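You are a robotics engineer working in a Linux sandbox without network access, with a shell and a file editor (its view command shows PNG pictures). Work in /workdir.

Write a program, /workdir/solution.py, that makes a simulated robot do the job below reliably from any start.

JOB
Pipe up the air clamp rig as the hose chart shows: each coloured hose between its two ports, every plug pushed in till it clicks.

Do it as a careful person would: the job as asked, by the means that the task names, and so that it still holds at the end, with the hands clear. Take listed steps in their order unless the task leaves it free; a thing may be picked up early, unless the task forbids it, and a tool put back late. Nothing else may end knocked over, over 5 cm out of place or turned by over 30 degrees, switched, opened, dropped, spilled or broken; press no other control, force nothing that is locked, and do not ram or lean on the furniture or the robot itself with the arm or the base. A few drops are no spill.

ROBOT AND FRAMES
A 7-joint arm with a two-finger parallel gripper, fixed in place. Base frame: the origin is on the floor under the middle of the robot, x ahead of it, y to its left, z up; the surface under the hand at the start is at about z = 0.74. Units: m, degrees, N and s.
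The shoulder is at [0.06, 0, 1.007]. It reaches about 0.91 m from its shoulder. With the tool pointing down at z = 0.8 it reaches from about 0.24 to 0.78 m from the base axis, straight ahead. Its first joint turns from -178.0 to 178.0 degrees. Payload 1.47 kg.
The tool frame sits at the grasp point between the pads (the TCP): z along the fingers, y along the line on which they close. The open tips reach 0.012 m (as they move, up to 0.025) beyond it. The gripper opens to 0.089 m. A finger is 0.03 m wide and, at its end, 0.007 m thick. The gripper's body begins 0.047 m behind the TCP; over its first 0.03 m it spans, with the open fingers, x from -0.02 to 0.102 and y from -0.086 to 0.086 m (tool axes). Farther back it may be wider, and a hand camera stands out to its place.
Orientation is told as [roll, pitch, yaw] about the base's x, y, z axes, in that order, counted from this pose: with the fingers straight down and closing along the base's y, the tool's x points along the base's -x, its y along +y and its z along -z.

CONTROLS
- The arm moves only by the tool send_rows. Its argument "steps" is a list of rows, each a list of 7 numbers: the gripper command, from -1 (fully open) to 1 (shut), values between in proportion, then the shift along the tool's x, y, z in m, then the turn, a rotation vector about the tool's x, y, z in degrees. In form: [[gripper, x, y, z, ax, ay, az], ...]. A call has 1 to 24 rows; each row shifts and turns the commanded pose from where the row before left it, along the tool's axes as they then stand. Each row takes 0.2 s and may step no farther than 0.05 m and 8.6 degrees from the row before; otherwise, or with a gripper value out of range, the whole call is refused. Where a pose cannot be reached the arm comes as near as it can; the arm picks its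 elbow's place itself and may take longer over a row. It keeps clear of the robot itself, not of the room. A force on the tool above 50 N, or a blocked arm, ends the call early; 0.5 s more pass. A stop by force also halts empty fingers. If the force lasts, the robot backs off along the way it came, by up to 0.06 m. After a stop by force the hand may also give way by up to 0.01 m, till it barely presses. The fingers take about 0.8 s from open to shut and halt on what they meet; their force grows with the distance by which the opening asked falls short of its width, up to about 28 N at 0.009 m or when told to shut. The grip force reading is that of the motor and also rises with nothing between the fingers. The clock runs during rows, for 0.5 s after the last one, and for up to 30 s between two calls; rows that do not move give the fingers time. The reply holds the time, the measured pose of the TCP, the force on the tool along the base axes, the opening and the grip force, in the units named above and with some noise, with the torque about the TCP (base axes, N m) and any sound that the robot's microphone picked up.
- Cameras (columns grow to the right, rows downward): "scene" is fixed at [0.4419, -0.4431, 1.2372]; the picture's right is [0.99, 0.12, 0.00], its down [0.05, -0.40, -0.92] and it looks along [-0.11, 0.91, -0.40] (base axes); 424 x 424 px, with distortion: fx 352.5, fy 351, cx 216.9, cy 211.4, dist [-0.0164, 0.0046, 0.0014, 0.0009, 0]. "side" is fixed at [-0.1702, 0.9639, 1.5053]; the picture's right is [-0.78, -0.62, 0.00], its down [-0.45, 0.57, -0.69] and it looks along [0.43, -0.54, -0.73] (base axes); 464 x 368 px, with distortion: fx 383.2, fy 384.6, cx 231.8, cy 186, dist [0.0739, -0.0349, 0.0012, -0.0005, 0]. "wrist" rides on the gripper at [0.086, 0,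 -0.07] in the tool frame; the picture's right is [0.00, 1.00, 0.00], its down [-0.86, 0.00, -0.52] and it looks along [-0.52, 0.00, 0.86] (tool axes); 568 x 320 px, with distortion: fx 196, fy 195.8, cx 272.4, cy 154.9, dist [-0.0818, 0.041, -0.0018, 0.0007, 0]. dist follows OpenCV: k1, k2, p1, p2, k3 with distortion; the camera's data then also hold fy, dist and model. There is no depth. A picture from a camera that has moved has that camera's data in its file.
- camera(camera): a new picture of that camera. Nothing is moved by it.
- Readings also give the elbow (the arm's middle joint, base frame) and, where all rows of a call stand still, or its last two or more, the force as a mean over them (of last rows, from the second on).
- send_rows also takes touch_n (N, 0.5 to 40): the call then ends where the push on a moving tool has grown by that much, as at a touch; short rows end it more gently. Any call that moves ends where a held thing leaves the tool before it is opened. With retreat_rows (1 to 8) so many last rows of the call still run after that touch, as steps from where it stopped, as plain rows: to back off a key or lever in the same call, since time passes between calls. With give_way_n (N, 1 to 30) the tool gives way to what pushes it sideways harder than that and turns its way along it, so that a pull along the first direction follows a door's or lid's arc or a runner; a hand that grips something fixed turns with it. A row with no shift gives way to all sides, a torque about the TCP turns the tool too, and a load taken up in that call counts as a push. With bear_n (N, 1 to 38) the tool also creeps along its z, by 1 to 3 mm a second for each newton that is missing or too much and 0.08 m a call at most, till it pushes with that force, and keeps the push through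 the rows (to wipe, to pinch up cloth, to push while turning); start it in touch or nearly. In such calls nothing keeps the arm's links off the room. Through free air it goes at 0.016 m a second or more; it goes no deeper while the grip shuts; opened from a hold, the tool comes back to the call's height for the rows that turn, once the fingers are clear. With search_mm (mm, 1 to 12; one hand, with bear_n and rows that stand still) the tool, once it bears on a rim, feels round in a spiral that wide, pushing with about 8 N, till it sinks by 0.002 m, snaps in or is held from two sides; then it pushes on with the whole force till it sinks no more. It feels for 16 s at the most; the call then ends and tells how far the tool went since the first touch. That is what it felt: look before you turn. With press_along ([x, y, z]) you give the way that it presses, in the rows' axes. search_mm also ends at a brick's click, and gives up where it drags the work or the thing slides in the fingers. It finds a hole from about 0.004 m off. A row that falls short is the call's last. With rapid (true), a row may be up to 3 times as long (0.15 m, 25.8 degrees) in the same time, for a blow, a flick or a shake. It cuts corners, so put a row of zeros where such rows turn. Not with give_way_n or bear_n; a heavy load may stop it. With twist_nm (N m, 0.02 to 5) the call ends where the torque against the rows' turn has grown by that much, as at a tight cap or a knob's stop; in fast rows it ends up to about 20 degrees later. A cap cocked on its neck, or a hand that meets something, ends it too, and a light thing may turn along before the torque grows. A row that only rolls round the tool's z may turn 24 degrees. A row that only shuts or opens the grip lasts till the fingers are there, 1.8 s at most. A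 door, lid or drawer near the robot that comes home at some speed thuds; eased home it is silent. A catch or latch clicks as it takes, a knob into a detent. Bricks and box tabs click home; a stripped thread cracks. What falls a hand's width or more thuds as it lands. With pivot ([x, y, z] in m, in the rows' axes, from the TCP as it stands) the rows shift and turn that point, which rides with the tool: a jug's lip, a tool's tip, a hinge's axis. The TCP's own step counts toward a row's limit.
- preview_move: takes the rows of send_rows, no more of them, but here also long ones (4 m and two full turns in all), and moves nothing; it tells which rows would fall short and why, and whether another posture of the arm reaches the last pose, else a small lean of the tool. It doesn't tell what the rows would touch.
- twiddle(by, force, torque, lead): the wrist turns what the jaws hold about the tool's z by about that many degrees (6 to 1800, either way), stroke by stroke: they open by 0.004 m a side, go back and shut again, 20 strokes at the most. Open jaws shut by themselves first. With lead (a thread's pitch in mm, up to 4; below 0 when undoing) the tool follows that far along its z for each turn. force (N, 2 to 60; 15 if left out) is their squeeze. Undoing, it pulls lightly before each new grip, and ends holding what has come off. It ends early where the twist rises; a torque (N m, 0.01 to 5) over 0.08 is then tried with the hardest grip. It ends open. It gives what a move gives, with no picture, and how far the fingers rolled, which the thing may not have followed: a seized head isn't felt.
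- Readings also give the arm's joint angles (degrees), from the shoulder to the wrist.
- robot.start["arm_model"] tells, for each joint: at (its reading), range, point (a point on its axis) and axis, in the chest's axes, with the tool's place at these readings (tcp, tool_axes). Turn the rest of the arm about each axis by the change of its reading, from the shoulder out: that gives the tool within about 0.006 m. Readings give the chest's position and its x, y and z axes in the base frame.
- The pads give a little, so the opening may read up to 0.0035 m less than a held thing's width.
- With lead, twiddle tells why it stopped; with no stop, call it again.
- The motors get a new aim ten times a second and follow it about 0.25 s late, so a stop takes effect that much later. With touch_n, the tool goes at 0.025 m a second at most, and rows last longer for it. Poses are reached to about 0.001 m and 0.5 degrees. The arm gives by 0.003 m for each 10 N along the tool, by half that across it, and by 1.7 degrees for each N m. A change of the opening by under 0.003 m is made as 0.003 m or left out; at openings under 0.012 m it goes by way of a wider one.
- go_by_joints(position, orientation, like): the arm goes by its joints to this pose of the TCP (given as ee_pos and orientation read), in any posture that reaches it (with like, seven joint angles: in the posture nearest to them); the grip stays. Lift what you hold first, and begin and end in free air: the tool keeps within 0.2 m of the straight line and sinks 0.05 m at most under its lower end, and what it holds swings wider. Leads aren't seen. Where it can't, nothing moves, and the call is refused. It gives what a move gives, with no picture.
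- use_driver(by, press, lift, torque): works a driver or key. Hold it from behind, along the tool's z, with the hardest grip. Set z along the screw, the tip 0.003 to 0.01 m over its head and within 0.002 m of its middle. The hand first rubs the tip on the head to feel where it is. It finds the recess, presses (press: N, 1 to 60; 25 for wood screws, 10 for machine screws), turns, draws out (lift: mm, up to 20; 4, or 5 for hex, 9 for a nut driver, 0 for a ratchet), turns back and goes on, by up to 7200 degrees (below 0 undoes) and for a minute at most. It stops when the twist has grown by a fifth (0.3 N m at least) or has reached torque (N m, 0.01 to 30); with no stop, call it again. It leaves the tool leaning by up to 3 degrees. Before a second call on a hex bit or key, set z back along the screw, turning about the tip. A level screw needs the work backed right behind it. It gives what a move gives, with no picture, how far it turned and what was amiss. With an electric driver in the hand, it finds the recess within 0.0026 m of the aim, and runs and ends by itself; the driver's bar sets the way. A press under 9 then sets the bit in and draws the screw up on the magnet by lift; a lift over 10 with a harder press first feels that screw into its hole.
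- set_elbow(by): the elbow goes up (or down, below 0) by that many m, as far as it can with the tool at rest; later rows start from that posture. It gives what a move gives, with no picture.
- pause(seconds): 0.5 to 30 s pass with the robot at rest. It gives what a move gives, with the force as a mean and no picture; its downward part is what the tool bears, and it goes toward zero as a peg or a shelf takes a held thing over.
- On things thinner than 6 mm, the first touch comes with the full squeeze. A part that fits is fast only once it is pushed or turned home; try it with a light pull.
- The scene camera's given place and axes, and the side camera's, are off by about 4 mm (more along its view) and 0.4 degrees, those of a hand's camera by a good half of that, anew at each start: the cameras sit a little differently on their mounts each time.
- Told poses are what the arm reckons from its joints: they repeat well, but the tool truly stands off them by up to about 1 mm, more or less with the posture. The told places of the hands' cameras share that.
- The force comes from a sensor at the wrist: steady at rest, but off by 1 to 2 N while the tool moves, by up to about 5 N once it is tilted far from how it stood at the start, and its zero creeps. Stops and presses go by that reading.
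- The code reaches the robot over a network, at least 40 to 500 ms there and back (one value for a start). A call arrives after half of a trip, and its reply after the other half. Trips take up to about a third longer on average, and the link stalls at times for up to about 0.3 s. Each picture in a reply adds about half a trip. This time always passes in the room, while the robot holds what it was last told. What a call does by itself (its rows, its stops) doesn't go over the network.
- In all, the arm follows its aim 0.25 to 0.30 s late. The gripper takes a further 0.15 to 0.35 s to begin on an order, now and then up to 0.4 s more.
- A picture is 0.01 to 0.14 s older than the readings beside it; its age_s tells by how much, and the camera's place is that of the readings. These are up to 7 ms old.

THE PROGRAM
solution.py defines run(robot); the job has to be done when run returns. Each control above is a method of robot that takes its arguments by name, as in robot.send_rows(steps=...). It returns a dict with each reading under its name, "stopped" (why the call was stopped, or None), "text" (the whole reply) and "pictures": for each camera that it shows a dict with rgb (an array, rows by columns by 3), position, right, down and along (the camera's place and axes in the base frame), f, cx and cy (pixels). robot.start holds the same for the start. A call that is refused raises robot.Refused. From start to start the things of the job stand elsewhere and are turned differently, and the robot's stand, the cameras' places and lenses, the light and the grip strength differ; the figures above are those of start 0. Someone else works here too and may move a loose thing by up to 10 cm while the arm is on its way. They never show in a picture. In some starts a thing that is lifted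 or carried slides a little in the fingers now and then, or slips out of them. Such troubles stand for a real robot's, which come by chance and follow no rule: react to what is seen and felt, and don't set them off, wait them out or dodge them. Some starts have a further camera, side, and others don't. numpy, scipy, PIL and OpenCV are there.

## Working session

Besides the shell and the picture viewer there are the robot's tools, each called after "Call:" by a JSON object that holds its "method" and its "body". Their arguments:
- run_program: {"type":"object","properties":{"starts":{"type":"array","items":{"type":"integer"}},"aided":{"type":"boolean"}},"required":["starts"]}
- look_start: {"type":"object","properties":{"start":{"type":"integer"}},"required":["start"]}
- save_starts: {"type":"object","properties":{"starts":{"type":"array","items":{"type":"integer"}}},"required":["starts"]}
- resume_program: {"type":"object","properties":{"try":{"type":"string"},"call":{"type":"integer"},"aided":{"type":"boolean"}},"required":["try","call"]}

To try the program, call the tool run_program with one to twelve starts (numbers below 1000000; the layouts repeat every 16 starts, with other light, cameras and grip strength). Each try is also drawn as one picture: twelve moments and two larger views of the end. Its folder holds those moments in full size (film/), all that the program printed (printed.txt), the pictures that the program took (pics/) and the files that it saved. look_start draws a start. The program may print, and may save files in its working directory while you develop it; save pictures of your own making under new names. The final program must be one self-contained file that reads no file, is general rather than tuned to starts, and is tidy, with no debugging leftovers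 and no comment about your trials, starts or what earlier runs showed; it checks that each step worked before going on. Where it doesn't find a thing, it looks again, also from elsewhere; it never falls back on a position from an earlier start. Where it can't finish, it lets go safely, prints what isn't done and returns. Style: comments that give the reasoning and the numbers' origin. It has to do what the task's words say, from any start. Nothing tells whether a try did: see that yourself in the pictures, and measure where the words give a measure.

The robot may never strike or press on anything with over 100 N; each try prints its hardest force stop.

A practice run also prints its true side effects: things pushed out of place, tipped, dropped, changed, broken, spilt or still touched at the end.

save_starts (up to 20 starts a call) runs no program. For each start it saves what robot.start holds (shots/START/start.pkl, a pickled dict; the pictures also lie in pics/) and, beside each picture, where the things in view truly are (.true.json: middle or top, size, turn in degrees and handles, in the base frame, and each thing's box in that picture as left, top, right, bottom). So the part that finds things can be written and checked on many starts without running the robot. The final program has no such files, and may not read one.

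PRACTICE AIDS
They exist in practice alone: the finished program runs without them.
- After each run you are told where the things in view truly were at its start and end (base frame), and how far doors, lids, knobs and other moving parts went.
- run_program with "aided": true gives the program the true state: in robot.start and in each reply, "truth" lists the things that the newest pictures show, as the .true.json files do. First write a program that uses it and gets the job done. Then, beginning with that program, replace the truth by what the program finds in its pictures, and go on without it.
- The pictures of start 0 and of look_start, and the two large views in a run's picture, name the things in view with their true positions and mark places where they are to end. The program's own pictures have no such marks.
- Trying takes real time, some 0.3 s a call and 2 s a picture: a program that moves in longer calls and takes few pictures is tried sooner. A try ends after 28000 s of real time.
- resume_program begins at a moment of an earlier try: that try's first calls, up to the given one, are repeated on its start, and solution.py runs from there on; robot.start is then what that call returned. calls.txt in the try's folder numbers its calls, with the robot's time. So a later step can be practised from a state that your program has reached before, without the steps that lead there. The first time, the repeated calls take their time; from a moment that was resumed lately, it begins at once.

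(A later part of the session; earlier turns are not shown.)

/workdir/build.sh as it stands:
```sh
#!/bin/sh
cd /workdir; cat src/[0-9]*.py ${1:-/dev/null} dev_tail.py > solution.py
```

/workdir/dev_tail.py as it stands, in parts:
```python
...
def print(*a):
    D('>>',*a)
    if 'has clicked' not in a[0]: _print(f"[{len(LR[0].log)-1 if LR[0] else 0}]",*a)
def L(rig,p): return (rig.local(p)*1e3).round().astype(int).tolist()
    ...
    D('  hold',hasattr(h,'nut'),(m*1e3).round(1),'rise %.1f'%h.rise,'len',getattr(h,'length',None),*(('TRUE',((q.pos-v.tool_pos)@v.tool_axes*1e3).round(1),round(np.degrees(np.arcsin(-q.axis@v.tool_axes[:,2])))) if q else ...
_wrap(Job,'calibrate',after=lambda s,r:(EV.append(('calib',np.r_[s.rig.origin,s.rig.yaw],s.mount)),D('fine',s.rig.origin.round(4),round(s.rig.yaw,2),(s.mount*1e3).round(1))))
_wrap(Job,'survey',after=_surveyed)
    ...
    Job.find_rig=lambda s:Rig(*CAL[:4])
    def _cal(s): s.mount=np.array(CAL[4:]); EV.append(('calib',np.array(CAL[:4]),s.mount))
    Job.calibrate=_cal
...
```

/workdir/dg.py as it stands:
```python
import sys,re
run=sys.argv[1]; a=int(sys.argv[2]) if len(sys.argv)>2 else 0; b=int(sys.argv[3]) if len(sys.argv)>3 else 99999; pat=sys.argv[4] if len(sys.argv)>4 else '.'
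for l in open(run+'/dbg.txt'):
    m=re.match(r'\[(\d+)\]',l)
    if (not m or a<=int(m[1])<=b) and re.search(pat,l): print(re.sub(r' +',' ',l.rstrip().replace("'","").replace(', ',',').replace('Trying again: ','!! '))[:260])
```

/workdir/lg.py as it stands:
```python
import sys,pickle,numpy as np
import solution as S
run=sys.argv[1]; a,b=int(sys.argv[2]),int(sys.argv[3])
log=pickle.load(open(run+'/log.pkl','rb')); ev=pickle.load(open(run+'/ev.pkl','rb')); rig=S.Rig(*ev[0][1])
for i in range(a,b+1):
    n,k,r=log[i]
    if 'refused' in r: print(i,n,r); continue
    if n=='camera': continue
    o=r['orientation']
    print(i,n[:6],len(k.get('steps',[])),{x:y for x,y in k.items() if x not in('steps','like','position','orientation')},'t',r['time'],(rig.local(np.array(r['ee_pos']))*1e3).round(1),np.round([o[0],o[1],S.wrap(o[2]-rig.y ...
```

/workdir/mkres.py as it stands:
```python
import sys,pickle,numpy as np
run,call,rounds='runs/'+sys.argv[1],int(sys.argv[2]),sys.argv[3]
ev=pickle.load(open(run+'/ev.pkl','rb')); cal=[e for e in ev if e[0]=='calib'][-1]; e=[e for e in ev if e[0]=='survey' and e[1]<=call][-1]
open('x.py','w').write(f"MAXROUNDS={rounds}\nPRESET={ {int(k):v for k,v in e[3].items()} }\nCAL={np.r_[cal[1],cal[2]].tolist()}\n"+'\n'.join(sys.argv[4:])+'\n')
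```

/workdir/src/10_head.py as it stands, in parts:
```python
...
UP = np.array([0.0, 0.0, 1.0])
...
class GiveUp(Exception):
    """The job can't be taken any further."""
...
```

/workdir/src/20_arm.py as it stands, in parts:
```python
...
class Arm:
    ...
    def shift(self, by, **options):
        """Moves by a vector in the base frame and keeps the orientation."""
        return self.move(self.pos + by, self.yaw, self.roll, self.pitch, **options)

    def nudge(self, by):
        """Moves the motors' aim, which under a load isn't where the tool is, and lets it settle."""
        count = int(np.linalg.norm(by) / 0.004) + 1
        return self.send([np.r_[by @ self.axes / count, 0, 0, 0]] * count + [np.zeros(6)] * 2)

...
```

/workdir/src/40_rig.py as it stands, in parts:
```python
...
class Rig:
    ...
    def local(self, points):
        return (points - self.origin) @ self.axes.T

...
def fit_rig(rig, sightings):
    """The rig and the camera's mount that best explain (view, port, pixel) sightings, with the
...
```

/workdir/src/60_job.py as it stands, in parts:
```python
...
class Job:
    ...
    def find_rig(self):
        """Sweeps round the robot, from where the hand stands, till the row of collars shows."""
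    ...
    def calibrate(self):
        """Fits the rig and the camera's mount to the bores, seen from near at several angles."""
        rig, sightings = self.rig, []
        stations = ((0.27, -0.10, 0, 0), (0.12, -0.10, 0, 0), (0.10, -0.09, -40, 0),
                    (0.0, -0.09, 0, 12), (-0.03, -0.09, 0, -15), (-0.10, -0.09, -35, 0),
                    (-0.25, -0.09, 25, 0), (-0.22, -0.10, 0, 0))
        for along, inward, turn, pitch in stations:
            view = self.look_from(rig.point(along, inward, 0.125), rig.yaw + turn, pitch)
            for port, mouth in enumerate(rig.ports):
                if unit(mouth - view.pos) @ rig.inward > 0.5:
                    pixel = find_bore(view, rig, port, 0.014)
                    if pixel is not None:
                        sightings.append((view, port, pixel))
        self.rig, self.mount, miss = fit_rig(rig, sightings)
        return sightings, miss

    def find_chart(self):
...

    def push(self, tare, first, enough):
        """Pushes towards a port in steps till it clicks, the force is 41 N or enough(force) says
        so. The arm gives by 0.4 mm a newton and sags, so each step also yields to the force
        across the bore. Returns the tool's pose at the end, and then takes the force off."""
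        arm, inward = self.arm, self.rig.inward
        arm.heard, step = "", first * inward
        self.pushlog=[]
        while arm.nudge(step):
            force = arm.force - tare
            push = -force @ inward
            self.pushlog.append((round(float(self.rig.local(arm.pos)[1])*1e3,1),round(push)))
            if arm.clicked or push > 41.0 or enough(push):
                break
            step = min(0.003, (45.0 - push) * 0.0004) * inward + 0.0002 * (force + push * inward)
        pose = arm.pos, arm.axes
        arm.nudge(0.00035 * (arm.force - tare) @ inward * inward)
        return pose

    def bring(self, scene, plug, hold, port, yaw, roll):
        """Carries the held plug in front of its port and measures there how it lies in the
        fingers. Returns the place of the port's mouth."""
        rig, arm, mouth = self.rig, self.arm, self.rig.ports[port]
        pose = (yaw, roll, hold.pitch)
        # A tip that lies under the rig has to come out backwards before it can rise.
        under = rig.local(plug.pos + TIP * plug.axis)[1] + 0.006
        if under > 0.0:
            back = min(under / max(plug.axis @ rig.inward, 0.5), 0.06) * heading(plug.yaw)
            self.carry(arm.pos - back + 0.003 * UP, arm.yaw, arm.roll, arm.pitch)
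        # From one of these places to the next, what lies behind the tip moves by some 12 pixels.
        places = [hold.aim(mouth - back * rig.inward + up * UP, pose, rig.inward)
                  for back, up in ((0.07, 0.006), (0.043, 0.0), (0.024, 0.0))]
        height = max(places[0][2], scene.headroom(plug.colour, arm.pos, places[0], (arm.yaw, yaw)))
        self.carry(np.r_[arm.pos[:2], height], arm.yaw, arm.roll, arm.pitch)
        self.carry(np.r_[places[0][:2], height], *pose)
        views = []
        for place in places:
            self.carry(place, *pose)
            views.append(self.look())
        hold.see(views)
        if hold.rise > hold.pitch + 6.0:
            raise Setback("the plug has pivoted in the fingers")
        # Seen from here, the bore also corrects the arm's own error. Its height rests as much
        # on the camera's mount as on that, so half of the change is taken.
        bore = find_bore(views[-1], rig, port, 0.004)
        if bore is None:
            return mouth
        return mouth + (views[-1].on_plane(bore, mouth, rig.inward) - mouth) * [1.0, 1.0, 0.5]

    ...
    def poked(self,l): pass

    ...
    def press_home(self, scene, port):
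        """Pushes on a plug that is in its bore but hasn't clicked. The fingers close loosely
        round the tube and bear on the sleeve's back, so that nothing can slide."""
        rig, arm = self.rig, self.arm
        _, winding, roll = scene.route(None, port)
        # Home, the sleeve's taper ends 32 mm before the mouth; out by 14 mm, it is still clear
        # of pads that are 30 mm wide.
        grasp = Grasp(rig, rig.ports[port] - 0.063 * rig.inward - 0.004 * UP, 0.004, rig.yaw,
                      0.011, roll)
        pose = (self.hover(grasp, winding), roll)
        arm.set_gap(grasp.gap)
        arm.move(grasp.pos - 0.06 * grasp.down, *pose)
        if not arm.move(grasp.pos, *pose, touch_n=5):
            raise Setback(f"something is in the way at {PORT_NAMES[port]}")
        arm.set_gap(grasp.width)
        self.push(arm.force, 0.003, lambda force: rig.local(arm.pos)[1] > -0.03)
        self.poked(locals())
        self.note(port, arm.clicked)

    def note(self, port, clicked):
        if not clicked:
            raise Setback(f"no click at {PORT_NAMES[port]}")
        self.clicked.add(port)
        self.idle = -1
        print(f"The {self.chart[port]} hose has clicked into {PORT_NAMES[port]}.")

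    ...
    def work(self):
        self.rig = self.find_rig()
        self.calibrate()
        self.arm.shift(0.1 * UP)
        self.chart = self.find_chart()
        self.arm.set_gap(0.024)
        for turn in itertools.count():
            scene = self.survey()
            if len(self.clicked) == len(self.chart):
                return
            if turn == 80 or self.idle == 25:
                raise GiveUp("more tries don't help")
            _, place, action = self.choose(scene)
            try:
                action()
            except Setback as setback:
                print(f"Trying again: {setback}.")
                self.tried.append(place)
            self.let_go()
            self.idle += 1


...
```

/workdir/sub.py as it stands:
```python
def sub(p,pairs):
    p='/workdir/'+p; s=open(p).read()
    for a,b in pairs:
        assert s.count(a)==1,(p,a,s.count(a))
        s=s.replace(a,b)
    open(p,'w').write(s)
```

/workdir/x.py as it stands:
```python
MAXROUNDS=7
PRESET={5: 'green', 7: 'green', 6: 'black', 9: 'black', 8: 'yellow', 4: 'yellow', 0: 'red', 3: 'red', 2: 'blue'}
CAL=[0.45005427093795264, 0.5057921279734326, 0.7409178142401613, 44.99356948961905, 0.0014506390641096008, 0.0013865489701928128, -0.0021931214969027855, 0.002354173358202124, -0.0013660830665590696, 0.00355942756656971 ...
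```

```bash
cd /workdir && python dg.py runs/013_start14 0 999 'SURV' | cut -c1-60; cat > weak.py <<'E'
_push=Job.push; _pin=Job.plug_in
def _plug_in(s,*a):
    s.weak=True
    try: return _pin(s,*a)
    finally: s.weak=False
Job.plug_in=_plug_in
Job.push=lambda s,tare,first,enough:_push(s,tare,first,(lambda f:enough(f) or f>11) if getattr(s,'weak',0) else enough)
E
python mkres.py 013_start14 382 6; cat weak.py >> x.py; ./build.sh x.py; head -3 x.py
```

```text
[52] SURVEY t=84 mem=618 cpu=7 blue [-291,-195,7] y-30 r-1 |
[106] SURVEY t=185 mem=754 cpu=14 blue [-291,-195,7] y-29 r-
[159] SURVEY t=279 mem=776 cpu=20 blue [-370,-149,7] y-28 r-
[215] SURVEY t=378 mem=799 cpu=26 blue [-371,-150,7] y-28 r-
[268] SURVEY t=478 mem=799 cpu=32 blue [-370,-149,7] y-28 r-
[321] SURVEY t=579 mem=799 cpu=38 blue [-371,-149,7] y-28 r-
[381] SURVEY t=683 mem=799 cpu=43 blue [-370,-149,7] y-28 r-
[437] SURVEY t=788 mem=799 cpu=49 blue [-370,-149,7] y-28 r-
[489] SURVEY t=880 mem=799 cpu=54 blue [-290,-195,7] y-30 r-
[543] SURVEY t=979 mem=799 cpu=58 blue [-123,-51,8] y-8 r-0 
[593] SURVEY t=1065 mem=799 cpu=63 MISSING []
MAXROUNDS=6
PRESET={7: 'green', 5: 'green', 9: 'black', 6: 'black', 8: 'yellow', 4: 'yellow'}
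CAL=[0.44980806973078363, 0.504396596070265, 0.739326404104342, 44.82576937816562, -0.002793388231383422, 0.000667328221028768, -0.00048780504526572363, -0.0008931062695477514, -6.315129071461017e-05, -0.0006936631783005507]
```

Call:
{"method": "resume_program", "body": {"try": "013_start14", "call": 381, "aided": true}}

```text
start 14: the program ran to its end; ended at 1239 s after 311 calls; force stops 0; side effects: none; picture: runs/017_start14/film.png
truly, at the start (base frame, m): blue air hose middle [-0.013, 0.59, 0.744]; blue hose plug middle [0.089, 0.665, 0.747], turned -75.0 degrees; blue hose plug middle [0.113, 0.576, 0.747], turned -75.0 degrees; red air hose middle [0.169, 0.528, 0.744]; red hose plug middle [0.204, 0.65, 0.747], turned -37.0 degrees; red hose plug middle [0.277, 0.594, 0.747], turned -37.0 degrees; yellow air hose middle [0.269, 0.358, 0.744]; yellow hose plug middle [0.305, 0.479, 0.747], turned -38.0 degrees; yellow hose plug middle [0.378, 0.423, 0.747], turned -38.0 degrees; green air hose middle [0.444, 0.303, 0.744]; green hose plug middle [0.467, 0.428, 0.747], turned -32.0 degrees; green hose plug middle [0.545, 0.38, 0.747], turned -32.0 degrees; black air hose middle [0.641, 0.091, 0.744]; black hose plug middle [0.641, 0.218, 0.747], turned -21.0 degrees; black hose plug middle [0.726, 0.185, 0.747], turned -21.0 degrees
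truly, at the end (base frame, m): blue air hose middle [0.219, 0.54, 0.757]; blue hose plug middle [0.29, 0.651, 0.785], turned -46.0 degrees; blue hose plug middle [0.333, 0.574, 0.748], turned -49.0 degrees; red air hose middle [0.241, 0.552, 0.766]; red hose plug middle [0.221, 0.714, 0.785], turned -43.0 degrees; red hose plug middle [0.404, 0.532, 0.784], turned -46.0 degrees; yellow air hose middle [0.455, 0.339, 0.775]; yellow hose plug middle [0.443, 0.499, 0.786], turned -45.0 degrees; yellow hose plug middle [0.615, 0.326, 0.785], turned -46.0 degrees; green air hose middle [0.442, 0.337, 0.765]; green hose plug middle [0.478, 0.464, 0.785], turned -45.0 degrees; green hose plug middle [0.57, 0.372, 0.785], turned -45.0 degrees; black air hose middle [0.537, 0.264, 0.771]; black hose plug middle [0.513, 0.428, 0.785], turned -43.0 degrees; black hose plug middle [0.7, 0.241, 0.785], turned -46.0 degrees; hose chart middle [0.691, 0.605, 0.873], turned -42.0 degrees
[57] Trying again: no click at CLAMP 1.
[99] Trying again: no click at CLAMP 1.
[152] Trying again: no click at VALVE B.
[192] Trying again: no click at VALVE B.
[245] Trying again: no click at CLAMP 2.
clicks 1 pokes 6 real 456
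```

```bash
cd /workdir && python dg.py runs/017_start14 0 999 'PIPE|>>|poke|press' | cut -c1-220; python lg.py runs/017_start14 82 101 | cut -c1-130;  python lg.py runs/017_start14 180 194 | cut -c1-130
```

```text
[24] PIPE red [-274,-79,7] y8 r1 -> CLAMP 1 [1.5,0.0,15.0]
[52] poke tip [-35.6 -0.2 18.8] pitch 0.0 3.0@5 4.4@10 7.4@8 8.1@14
[57] poke tip [-35.6 -0.2 18.8] pitch 0.0 7.6@1 7.7@10 8.5@16
[57] >> !! no click at CLAMP 1.
[99] press [(-59.9,0),(-56.5,0),(-54.5,0),(-53.0,4),(-53.1,8),(-52.8,14),(-52.3,19),(-52.1,24),(-52.0,29),(-51.9,33),(-51.8,38),(-51.7,41),(-51.6,43)]
[99] >> !! no click at CLAMP 1.
[122] PIPE red [-184,-64,7] y-17 r-1 -> VALVE B [0.0,0.0,0.0]
[147] poke tip [-36.3 -0.2 17.6] pitch 0.9 3.7@4 4.9@8 7.9@8 8.8@13
[152] poke tip [-36.3 -0.2 17.6] pitch 0.9 8.6@1 8.7@10 9.3@17
[152] >> !! no click at VALVE B.
[192] press [(-60.0,0),(-56.2,0),(-54.0,1),(-52.5,4),(-52.3,10),(-51.8,16),(-51.5,22),(-51.4,28),(-51.2,32),(-51.1,39),(-50.9,43)]
[192] >> !! no click at VALVE B.
[215] PIPE blue [-370,-148,7] y-28 r-3 -> CLAMP 2 [0.0,0.0,0.0]
[240] poke tip [-35. -0. 17.6] pitch 2.2 3.0@4 4.9@8 6.9@9 7.7@15
[245] poke tip [-35. -0. 17.6] pitch 2.2 7.4@3 7.5@8 7.8@16
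[245] >> !! no click at CLAMP 2.
[288] press [(-59.7,0),(-56.4,0),(-54.3,0),(-53.3,5),(-53.1,11),(-52.7,16),(-52.6,20),(-52.4,28),(-52.2,32),(-52.2,38),(-52.1,43)] snap
[288] >> The blue hose has clicked into CLAMP 2.
82 send_r 1 {} t 836.0 [-305.6  -92.9  150.8] [ 0.1  0.1 -0. ] F [ 0.3 -0.3 -0.1] gap 0.0296 0.0 J [75, 44, 9, 66, -6, 70, -141]  
83 send_r 3 {} t 837.8 [-290.6  -62.8  115.1] [15.2 -0.1 -0. ] F [ 0.2 -0.5  0. ] gap 0.0296 0.1 J [64, 43, 15, 78, 3, 52, -152]  
84 send_r 3 {'touch_n': 5} t 841.5 [-305.6  -63.2   55.4] [15.2 -0.1 -0. ] F [ 0.  -0.6  0.1] gap 0.0296 0.1 J [66, 50, 14, 77, 4,
85 send_r 1 {} t 843.3 [-305.7  -63.2   55.6] [15.   0.4 -0. ] F [-0.1 -0.6 -0. ] gap 0.0072 0.2 J [66, 50, 14, 76, 4, 48, -153]  
86 send_r 3 {} t 844.9 [-305.4  -59.9   55.5] [15.   0.4 -0. ] F [-0.2 -0.9 -0.1] gap 0.0072 0.2 J [66, 51, 14, 75, 4, 48, -153]  
87 send_r 3 {} t 846.6 [-305.4  -56.5   55.5] [15.   0.4 -0. ] F [ 0.  -0.7  0.1] gap 0.0072 0.1 J [66, 51, 13, 74, 4, 49, -153]  
88 send_r 3 {} t 848.3 [-305.5  -54.5   55.5] [15.   0.4 -0. ] F [-0.1 -1.1  0. ] gap 0.0072 0.1 J [66, 52, 13, 73, 4, 49, -153]  
89 send_r 3 {} t 850.0 [-306.2  -53.    54.8] [15.   0.6  0.1] F [ 0.5 -4.2  0.3] gap 0.0072 0.1 J [66, 52, 14, 72, 4, 50, -153]  
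90 send_r 3 {} t 851.7 [-306.9  -53.1   54.6] [14.9  0.8  0.3] F [ 1.5 -9.   1.3] gap 0.0072 0.0 J [66, 53, 14, 71, 4, 50, -153]  
91 send_r 3 {} t 853.4 [-307.4  -52.8   54.4] [14.8  1.2  0.5] F [  2.8 -14.7   2.2] gap 0.0072 0.0 J [66, 53, 14, 70, 3, 51, -153
92 send_r 3 {} t 855.0 [-307.7  -52.3   53.9] [14.9  1.4  0.6] F [  3.5 -19.4   3.8] gap 0.0072 0.1 J [66, 54, 14, 69, 3, 52, -153
93 send_r 3 {} t 856.7 [-307.7  -52.1   54. ] [14.8  1.7  0.7] F [  4.9 -24.5   4.8] gap 0.0072 0.0 J [66, 54, 14, 69, 3, 52, -153
94 send_r 3 {} t 858.4 [-307.7  -52.    54.1] [14.7  2.   0.9] F [  6.2 -30.    5.7] gap 0.0072 0.0 J [66, 54, 14, 68, 3, 53, -153
95 send_r 3 {} t 860.0 [-307.8  -51.9   54.1] [14.7  2.   1.1] F [  5.8 -33.4   4.5] gap 0.0072 0.1 J [66, 54, 14, 68, 3, 53, -153
96 send_r 3 {} t 861.8 [-307.8  -51.8   54.2] [14.7  2.2  1.2] F [  6.8 -38.7   5.8] gap 0.0072 0.0 J [66, 55, 14, 67, 3, 54, -153
97 send_r 3 {} t 863.5 [-307.9  -51.7   54.4] [14.6  2.6  1.4] F [  6.1 -41.3   4.9] gap 0.0072 0.1 J [66, 55, 14, 66, 3, 55, -154
98 send_r 3 {} t 865.1 [-307.8  -51.6   54.4] [14.7  2.7  1.5] F [  5.3 -43.5   5.4] gap 0.0072 0.0 J [66, 55, 14, 66, 3, 55, -154
99 send_r 6 {} t 867.4 [-304.   -51.2   57.2] [15.1  1.1  0.9] F [ -3.9 -12.6  -2.7] gap 0.0076 1.4 J [66, 53, 14, 70, 3, 52, -154
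100 send_r 1 {} t 869.5 [-303.8  -51.1   57.2] [15.1  1.3  1. ] F [ 0.1 -1.1 -0.2] gap 0.0243 0.1 J [66, 53, 14, 70, 3, 52, -154] 
101 send_r 4 {} t 871.4 [-284.8  -41.3  111.1] [15.   0.1 -0. ] F [ 0.2 -0.5 -0.1] gap 0.0243 0.1 J [63, 48, 15, 71, 3, 56, -153] 
180 send_r 1 {} t 1012.4 [-50.2 -62.8  57.3] [ 0.2 -0.1  0.5] F [-0.6 -0.8 -0.1] gap 0.0084 0.2 J [53, 34, 5, 100, -4, 47, -165]  
181 send_r 3 {} t 1014.1 [-50.7 -60.   57.3] [ 0.2 -0.1  0.5] F [-0.8 -1.2 -0.3] gap 0.0084 0.8 J [53, 34, 5, 99, -4, 47, -165]  
182 send_r 3 {} t 1015.8 [-50.4 -56.2  56.6] [ 0.2 -0.1  0.5] F [-0.8 -1.1 -0.2] gap 0.008 0.3 J [53, 35, 5, 98, -4, 47, -165]  
183 send_r 3 {} t 1017.5 [-50.  -54.   56.6] [ 0.2 -0.1  0.5] F [-0.8 -1.5 -0.3] gap 0.008 0.1 J [53, 35, 5, 97, -4, 48, -165]  
184 send_r 3 {} t 1019.1 [-50.3 -52.5  56.9] [0.2 0.  0.5] F [-0.2 -5.1  1.6] gap 0.0084 1.0 J [53, 36, 5, 97, -4, 48, -165]  
185 send_r 3 {} t 1020.8 [-50.3 -52.3  56.4] [0.1 0.4 0.5] F [  0.3 -11.    3. ] gap 0.0084 0.8 J [53, 36, 5, 96, -4, 48, -165]  
186 send_r 3 {} t 1022.5 [-50.3 -51.8  56.1] [0.1 0.8 0.4] F [  0.9 -16.9   3.9] gap 0.0084 1.6 J [53, 36, 6, 95, -4, 49, -165]  
187 send_r 3 {} t 1024.1 [-50.3 -51.5  55.8] [0.  1.1 0.4] F [  1.7 -23.    5.2] gap 0.0084 2.0 J [53, 37, 6, 95, -4, 50, -165]  
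188 send_r 3 {} t 1026.0 [-50.3 -51.4  55.8] [0.  1.5 0.5] F [  1.6 -28.9   6.3] gap 0.0084 1.2 J [53, 37, 6, 94, -4, 50, -165]  
189 send_r 3 {} t 1027.7 [-50.3 -51.2  55.9] [-0.1  1.8  0.5] F [  1.7 -33.2   7. ] gap 0.0087 2.1 J [53, 37, 6, 94, -4, 51, -165]
190 send_r 3 {} t 1029.3 [-50.3 -51.1  55.8] [-0.1  2.3  0.5] F [  1.6 -39.3   7.6] gap 0.0087 1.1 J [53, 38, 6, 93, -4, 52, -165]
191 send_r 3 {} t 1031.0 [-50.3 -50.9  55.9] [-0.1  2.6  0.5] F [  1.7 -43.4   8. ] gap 0.0087 1.4 J [53, 38, 6, 92, -4, 52, -165]
192 send_r 6 {} t 1033.3 [-49.  -50.9  58.6] [0.2 0.8 0.6] F [ -1.3 -10.4  -2.2] gap 0.0084 1.0 J [54, 36, 4, 95, -2, 50, -166]  
193 send_r 1 {} t 1035.3 [-49.1 -51.1  58.6] [0.2 1.  0.6] F [-0.2 -0.8 -0.5] gap 0.0243 0.1 J [54, 36, 4, 95, -2, 50, -166]  
194 send_r 4 {} t 1037.2 [-47.2 -44.9 113.3] [ 0.1 -0.1  0.1] F [ 0.  -0.8 -0.6] gap 0.0243 0.1 J [54, 32, 5, 93, -3, 56, -166]  
```

```bash
cd /workdir && python lg.py runs/013_start14 404 415 | cut -c1-110; python lg.py runs/013_start14 180 190 | cut -c1-110;  python lg.py runs/013_start2 70 78 | cut -c1-110; python lg.py runs/017_start14 284 289 | cut -c1-190
```

```text
404 send_r 2 {'touch_n': 5} t 736.5 [-306.4  -39.9   64.9] [14.9  1.3  0.4] F [ 0.4 -0.6 -0.3] gap 0.0148 28.1
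405 send_r 5 {} t 738.6 [-305.5  -32.    64.1] [14.7  1.7  0.3] F [ 3.8 -7.1  1. ] gap 0.0148 27.9 J [68, 57, 
406 send_r 3 {} t 740.2 [-305.5  -31.    64.2] [14.7  2.   0.4] F [  4.5 -11.    2.4] gap 0.0148 27.6 J [68, 5
407 send_r 3 {} t 742.0 [-305.4  -28.2   64.2] [14.8  2.   0.4] F [ 3.3 -9.9  1.3] gap 0.0148 28.0 J [68, 59, 
408 send_r 3 {} t 743.6 [-305.3  -27.1   64.6] [14.7  2.3  0.5] F [  4.8 -15.7   3. ] gap 0.0148 28.2 J [68, 5
409 send_r 3 {} t 745.3 [-305.3  -26.5   64.7] [14.7  2.5  0.6] F [  5.7 -19.4   3.8] gap 0.0148 28.0 J [68, 6
410 send_r 3 {} t 747.0 [-305.3  -26.5   64.5] [14.7  2.9  0.7] F [  6.4 -24.6   3.9] gap 0.0148 27.8 J [68, 6
411 send_r 3 {} t 748.6 [-305.2  -26.2   64.6] [14.7  3.1  0.9] F [  6.4 -28.2   4.5] gap 0.0148 27.8 J [68, 6
412 send_r 3 {} t 750.3 [-305.3  -25.    64.7] [14.6  3.5  1. ] F [  6.3 -32.1   4.1] gap 0.0148 28.6 J [68, 6
413 send_r 3 {} t 752.0 [-305.2  -20.9   64.2] [14.8  3.4  1.1] F [  3.  -27.9   1.5] gap 0.0148 27.8 J [68, 6
414 send_r 5 {} t 754.0 [-305.1  -21.2   63.7] [15.2  2.4  1.1] F [-6.  -4.3 -5.9] gap 0.0148 27.7 J [67, 61, 
415 send_r 1 {} t 756.1 [-305.2  -21.2   63.8] [15.2  2.4  1.1] F [ 0.5 -0.8 -0.2] gap 0.0236 0.1 J [67, 61, 1
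180 send_r 2 {'touch_n': 5} t 324.0 [363.7 -40.5  64.7] [-0.3 -1.2  0.1] F [ 0.3 -0.3 -0.4] gap 0.0148 28.1 J 
181 send_r 5 {} t 326.1 [364.3 -33.1  63.7] [-0.3 -1.   0.1] F [-0.7 -4.8  1. ] gap 0.0148 27.8 J [28, 48, -12
182 send_r 3 {} t 327.8 [364.5 -31.9  64.2] [-0.2 -0.7 -0. ] F [-1.5 -9.6  2.2] gap 0.0148 27.7 J [28, 49, -12
183 send_r 3 {} t 329.5 [364.2 -28.2  64.1] [-0.2 -0.6 -0. ] F [-1.6 -9.2  1.7] gap 0.0148 28.1 J [28, 49, -12
184 send_r 3 {} t 331.1 [364.2 -27.8  64.2] [-0.2 -0.5 -0. ] F [ -2.3 -13.6   3.1] gap 0.0148 28.0 J [28, 50, 
185 send_r 3 {} t 332.8 [364.4 -26.9  64.6] [-0.1 -0.1 -0. ] F [ -3.5 -18.7   4.5] gap 0.0148 27.9 J [28, 50, 
186 send_r 3 {} t 334.5 [364.3 -26.3  64.9] [ 0.1  0.4 -0.2] F [ -3.9 -23.3   4.8] gap 0.0148 27.9 J [28, 51, 
187 send_r 3 {} t 336.1 [364.4 -26.   64.9] [ 0.2  0.8 -0.3] F [ -3.8 -27.3   4.6] gap 0.0148 27.9 J [28, 51, 
188 send_r 3 {} t 337.8 [364.4 -21.5  64.6] [ 0.   0.6 -0.3] F [ -1.6 -22.9   1.9] gap 0.0148 27.3 J [28, 52, 
189 send_r 4 {} t 339.7 [364.  -21.7  64.2] [-0.3 -0.2 -0.5] F [ 4.4 -2.8 -5.5] gap 0.0148 28.4 J [28, 51, -12
190 send_r 1 {} t 341.8 [364.  -21.7  64.3] [-0.3 -0.2 -0.4] F [ 0.5 -0.5 -0.2] gap 0.0236 0.0 J [28, 51, -12,
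70 send_r 2 {'touch_n': 5} t 112.3 [-305.1  -39.6   63.2] [14.9  0.3 -0.2] F [ 0.2  0.8 -0.7] gap 0.0148 28.7 
71 send_r 5 {} t 114.1 [-305.2  -32.5   63.9] [14.8  0.5 -0.2] F [ 1.9 -4.   1.3] gap 0.0148 28.3 J [66, 56, 1
72 send_r 3 {} t 115.5 [-305.2  -29.1   63.7] [14.8  0.5 -0.2] F [ 2.  -3.8  1. ] gap 0.0148 27.9 J [66, 57, 1
73 send_r 3 {} t 116.9 [-305.   -28.1   63.9] [14.8  0.7 -0.2] F [ 3.6 -8.5  3. ] gap 0.0148 27.9 J [66, 58, 1
74 send_r 3 {} t 118.4 [-305.   -27.4   64.1] [14.7  1.  -0.1] F [  4.6 -12.4   2.9] gap 0.0148 28.4 J [66, 58
75 send_r 3 {} t 119.8 [-305.   -26.7   64.3] [14.7  1.3  0.1] F [  4.  -15.2   3.1] gap 0.0148 27.5 J [66, 59
76 send_r 3 {} t 121.3 [-305.   -22.5   64.3] [14.8  1.2  0.1] F [  2.9 -14.4   2.3] gap 0.0148 27.8 J [66, 60
77 send_r 4 {} t 123.1 [-304.9  -22.6   64. ] [15.   0.7  0.1] F [-2.5 -1.1 -2.2] gap 0.0148 28.3 J [66, 59, 1
78 send_r 1 {} t 124.5 [-301.9  -20.3   66.4] [15.   0.6  0.1] F [-0.5  0.1 -0.7] gap 0.0244 0.0 J [65, 59, 15
284 send_r 3 {} t 1198.0 [-216.4  -52.4   56. ] [-0.3  1.5  0.3] F [  4.5 -28.7   6.6] gap 0.0072 0.3 J [67, 48, 8, 74, -6, 59, -150]  
285 send_r 3 {} t 1199.7 [-216.4  -52.2   56.1] [-0.4  1.8  0.4] F [  4.1 -32.4   5.6] gap 0.0072 0.0 J [67, 49, 8, 74, -6, 60, -150]  
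286 send_r 3 {} t 1201.3 [-216.2  -52.2   56.4] [-0.5  2.2  0.5] F [  5.  -38.7   6.5] gap 0.0072 0.1 J [67, 49, 8, 73, -6, 60, -150]  
287 send_r 3 {} t 1203.0 [-216.2  -52.1   56.5] [-0.5  2.5  0.5] F [  5.3 -43.9   6.8] gap 0.0072 0.2 J [67, 50, 8, 72, -6, 61, -150]  
288 send_r 6 {} t 1205.3 [-212.7  -47.3   60.4] [0.  0.3 0.3] F [-3.1 -3.2 -3. ] gap 0.0076 1.7 J [66, 48, 8, 76, -6, 58, -150]  snap
289 send_r 1 {} t 1207.4 [-212.6  -47.    60.4] [0.1 0.4 0.3] F [-0.3 -0.7 -0.6] gap 0.0243 0.1 J [66, 48, 8, 76, -6, 58, -150]  
```

```bash
cd /workdir && python - <<'E'
from sub import sub
s=open('src/60_job.py').read()
a=s.index("    def push(self"); b=s.index("    def bring")
s=s[:a]+'''    def push(self, tare, first, enough):
        """Pushes towards a port in steps till it clicks, the force is 41 N or enough(force) says
        so. Returns the tool's pose at the end, and then takes the force off.

        The arm gives by 0.4 mm a newton, and nearly as much sideways and down, which would jam
        the stem. So each step yields to the force across the bore, and adds as much to the aim's
        lead across it as the 5 N of that step will bend the arm."""
        arm, inward = self.arm, self.rig.inward
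        across = np.eye(3) - np.outer(inward, inward)
        arm.heard, aim, step = "", arm.pos, first * inward
        self.pushlog=[]
        while arm.nudge(step):
            aim, force = aim + step, arm.force - tare
            push = -force @ inward
            self.pushlog.append((round(float(self.rig.local(arm.pos)[1])*1e3,1),f"{push:.0f}({force@self.rig.along:.0f},{force[2]:.0f})"))
            if arm.clicked or push > 41.0 or enough(push):
                step = arm.pos - aim
                break
            step = (min(0.003, (45.0 - push) * 0.0004) * inward
                    + across @ (0.0005 * force + 5.0 / max(push, 15.0) * (aim - arm.pos)))
        else:
            step = -0.003 * inward
        pose = arm.pos, arm.axes
        arm.nudge(step)
        return pose

'''+s[b:]
open('src/60_job.py','w').write(s)
E
python mkres.py 013_start14 382 6; cat weak.py >> x.py; ./build.sh x.py
```

```text
(no output)
```

Call:
{"method": "resume_program", "body": {"try": "013_start14", "call": 381, "aided": true}}

```text
start 14: the program ran to its end; ended at 1276 s after 320 calls; force stops 0; side effects: none; picture: runs/018_start14/film.png
truly, at the start (base frame, m): blue air hose middle [-0.013, 0.59, 0.744]; blue hose plug middle [0.089, 0.665, 0.747], turned -75.0 degrees; blue hose plug middle [0.113, 0.576, 0.747], turned -75.0 degrees; red air hose middle [0.169, 0.528, 0.744]; red hose plug middle [0.204, 0.65, 0.747], turned -37.0 degrees; red hose plug middle [0.277, 0.594, 0.747], turned -37.0 degrees; yellow air hose middle [0.269, 0.358, 0.744]; yellow hose plug middle [0.305, 0.479, 0.747], turned -38.0 degrees; yellow hose plug middle [0.378, 0.423, 0.747], turned -38.0 degrees; green air hose middle [0.444, 0.303, 0.744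]; green hose plug middle [0.467, 0.428, 0.747], turned -32.0 degrees; green hose plug middle [0.545, 0.38, 0.747], turned -32.0 degrees; black air hose middle [0.641, 0.091, 0.744]; black hose plug middle [0.641, 0.218, 0.747], turned -21.0 degrees; black hose plug middle [0.726, 0.185, 0.747], turned -21.0 degrees
truly, at the end (base frame, m): blue air hose middle [0.218, 0.54, 0.757]; blue hose plug middle [0.287, 0.647, 0.785], turned -45.0 degrees; blue hose plug middle [0.314, 0.597, 0.748], turned -35.0 degrees; red air hose middle [0.244, 0.555, 0.767]; red hose plug middle [0.224, 0.718, 0.785], turned -43.0 degrees; red hose plug middle [0.407, 0.535, 0.785], turned -46.0 degrees; yellow air hose middle [0.455, 0.339, 0.775]; yellow hose plug middle [0.443, 0.499, 0.786], turned -45.0 degrees; yellow hose plug middle [0.615, 0.326, 0.785], turned -46.0 degrees; green air hose middle [0.442, 0.337, 0.765]; green hose plug middle [0.478, 0.464, 0.785], turned -45.0 degrees; green hose plug middle [0.57, 0.372, 0.785], turned -45.0 degrees; black air hose middle [0.537, 0.264, 0.771]; black hose plug middle [0.513, 0.428, 0.785], turned -43.0 degrees; black hose plug middle [0.7, 0.241, 0.785], turned -46.0 degrees; hose chart middle [0.691, 0.605, 0.873], turned -42.0 degrees
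[65] Trying again: no click at CLAMP 1.
[159] Trying again: no click at VALVE B.
[241] Trying again: the plug has pivoted in the fingers.
[297] Trying again: no click at CLAMP 2.
clicks 2 pokes 7 real 456
```

```bash
cd /workdir && python dg.py runs/018_start14 0 999 'PIPE|>>|poke|press' | cut -c1-260
```

```text
[24] PIPE red [-274,-79,7] y8 r0 -> CLAMP 1 [1.5,0.0,15.0]
[51] poke tip [-34.8 -0.2 18.2] pitch 1.4 3.1@5(2,0) 3.9@8(2,1) 4.8@12(2,1)
[60] poke tip [-34.7 -0.3 18.5] pitch 1.4 2.9@3(1,-1) 3.9@8(2,0) 7.2@8(1,0) 7.7@10(0,-0) 8.2@13(0,-0)
[65] poke tip [-34.7 -0.3 18.5] pitch 1.4 6.7@2(-0,-2) 7.5@10(4,2) 8.0@14(3,3)
[65] >> !! no click at CLAMP 1.
[106] press [(-59.8,0(0,0)),(-56.4,0(0,0)),(-53.7,0(0,0)),(-53.3,6(1,2)),(-53.0,10(2,1)),(-52.9,14(2,1)),(-52.7,17(0,1)),(-52.1,19(0,0)),(-51.4,23(0,0)),(-51.1,26(0,0)),(-50.6,30(-0,1)),(-47.0,26(-3,-2))] snap
[106] >> The red hose has clicked into CLAMP 1.
[129] PIPE red [-183,-64,7] y-19 r-0 -> VALVE B [0.0,0.0,0.0]
[154] poke tip [-35.2 0. 18.7] pitch 1.1 3.3@3(1,1) 4.4@8(2,2) 7.3@6(1,-0) 8.5@12(1,2)
[159] poke tip [-35.2 0. 18.7] pitch 1.1 8.4@1(0,-1) 8.5@9(1,3) 8.8@15(2,5)
[159] >> !! no click at VALVE B.
[199] press [(-59.8,0(-0,0)),(-56.9,0(0,-0)),(-53.6,1(0,0)),(-52.5,5(1,2)),(-52.3,10(1,3)),(-52.1,16(1,3)),(-51.9,19(0,1)),(-51.1,23(0,1)),(-50.2,27(0,1)),(-46.1,24(-1,-1))] snap
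[199] >> The red hose has clicked into VALVE B.
[222] PIPE blue [-370,-148,7] y-28 r-2 -> CLAMP 2 [0.0,0.0,0.0]
[241] >> !! the plug has pivoted in the fingers.
[267] PIPE blue [-369,-143,8] y-14 r-1 -> CLAMP 2 [0.0,0.0,0.0]
[292] poke tip [-35.2 0.2 17.8] pitch 1.9 3.7@8(3,3) 4.5@8(2,2) 7.3@7(1,1) 7.9@12(1,2)
[297] poke tip [-35.2 0.2 17.8] pitch 1.9 7.1@-1(-1,-2) 7.4@8(3,3) 8.5@15(4,4)
[297] >> !! no click at CLAMP 2.
```

```bash
cd /workdir && python - <<'E'
from sub import sub
sub('src/60_job.py',[
("""        self.push(arm.force, 0.003, lambda force: rig.local(arm.pos)[1] > -0.03)
        self.poked(locals())
        self.note(port, arm.clicked)
""","""        pos, _ = self.push(arm.force, 0.003, lambda force: rig.local(arm.pos)[1] > -0.043)
        self.poked(locals())
        # With the plug home, the taper stops the TCP 46 mm before the mouth; short of its catch,
        # 51 mm before it. So one whose click went unheard is known as well.
        self.note(port, arm.clicked or -0.048 < rig.local(pos)[1] < -0.043)
"""),
('''        """Fits the rig and the camera's mount to the bores, seen from near at several angles."""
''','''        """Fits the rig and the camera's mount to the bores, seen from near at several angles.
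        True if they are met to within a pixel."""
'''),
("""        self.rig, self.mount, miss = fit_rig(rig, sightings)
        return sightings, miss
""","""        self.arm.shift(0.1 * UP)
        self.cal=len(sightings)
        if len(sightings) < 15:
            return False
        self.rig, self.mount, miss = fit_rig(rig, sightings)
        self.cal=len(sightings),miss
        return miss < 1.0
"""),
("""        self.rig = self.find_rig()
        self.calibrate()
        self.arm.shift(0.1 * UP)
""","""        for _ in range(3):
            self.rig = self.find_rig()
            if self.calibrate():
                break
        else:
            raise GiveUp("the ports can't be made out")
""")])
sub('dev_tail.py',[("(s.mount*1e3).round(1))))","(s.mount*1e3).round(1),s.cal)))"),("EV.append(('calib',np.array(CAL[:4]),s.mount))","EV.append(('calib',np.array(CAL[:4]),s.mount)); return True"),
("    if 'has clicked' not in a[0]: _print(","    if 'has clicked' not in a[0] and 'All hoses' not in a[0]: _print(")])
E
echo MAXROUNDS=32 > x.py; ./build.sh x.py; python -c "import solution"
```

```text
(no output)
```

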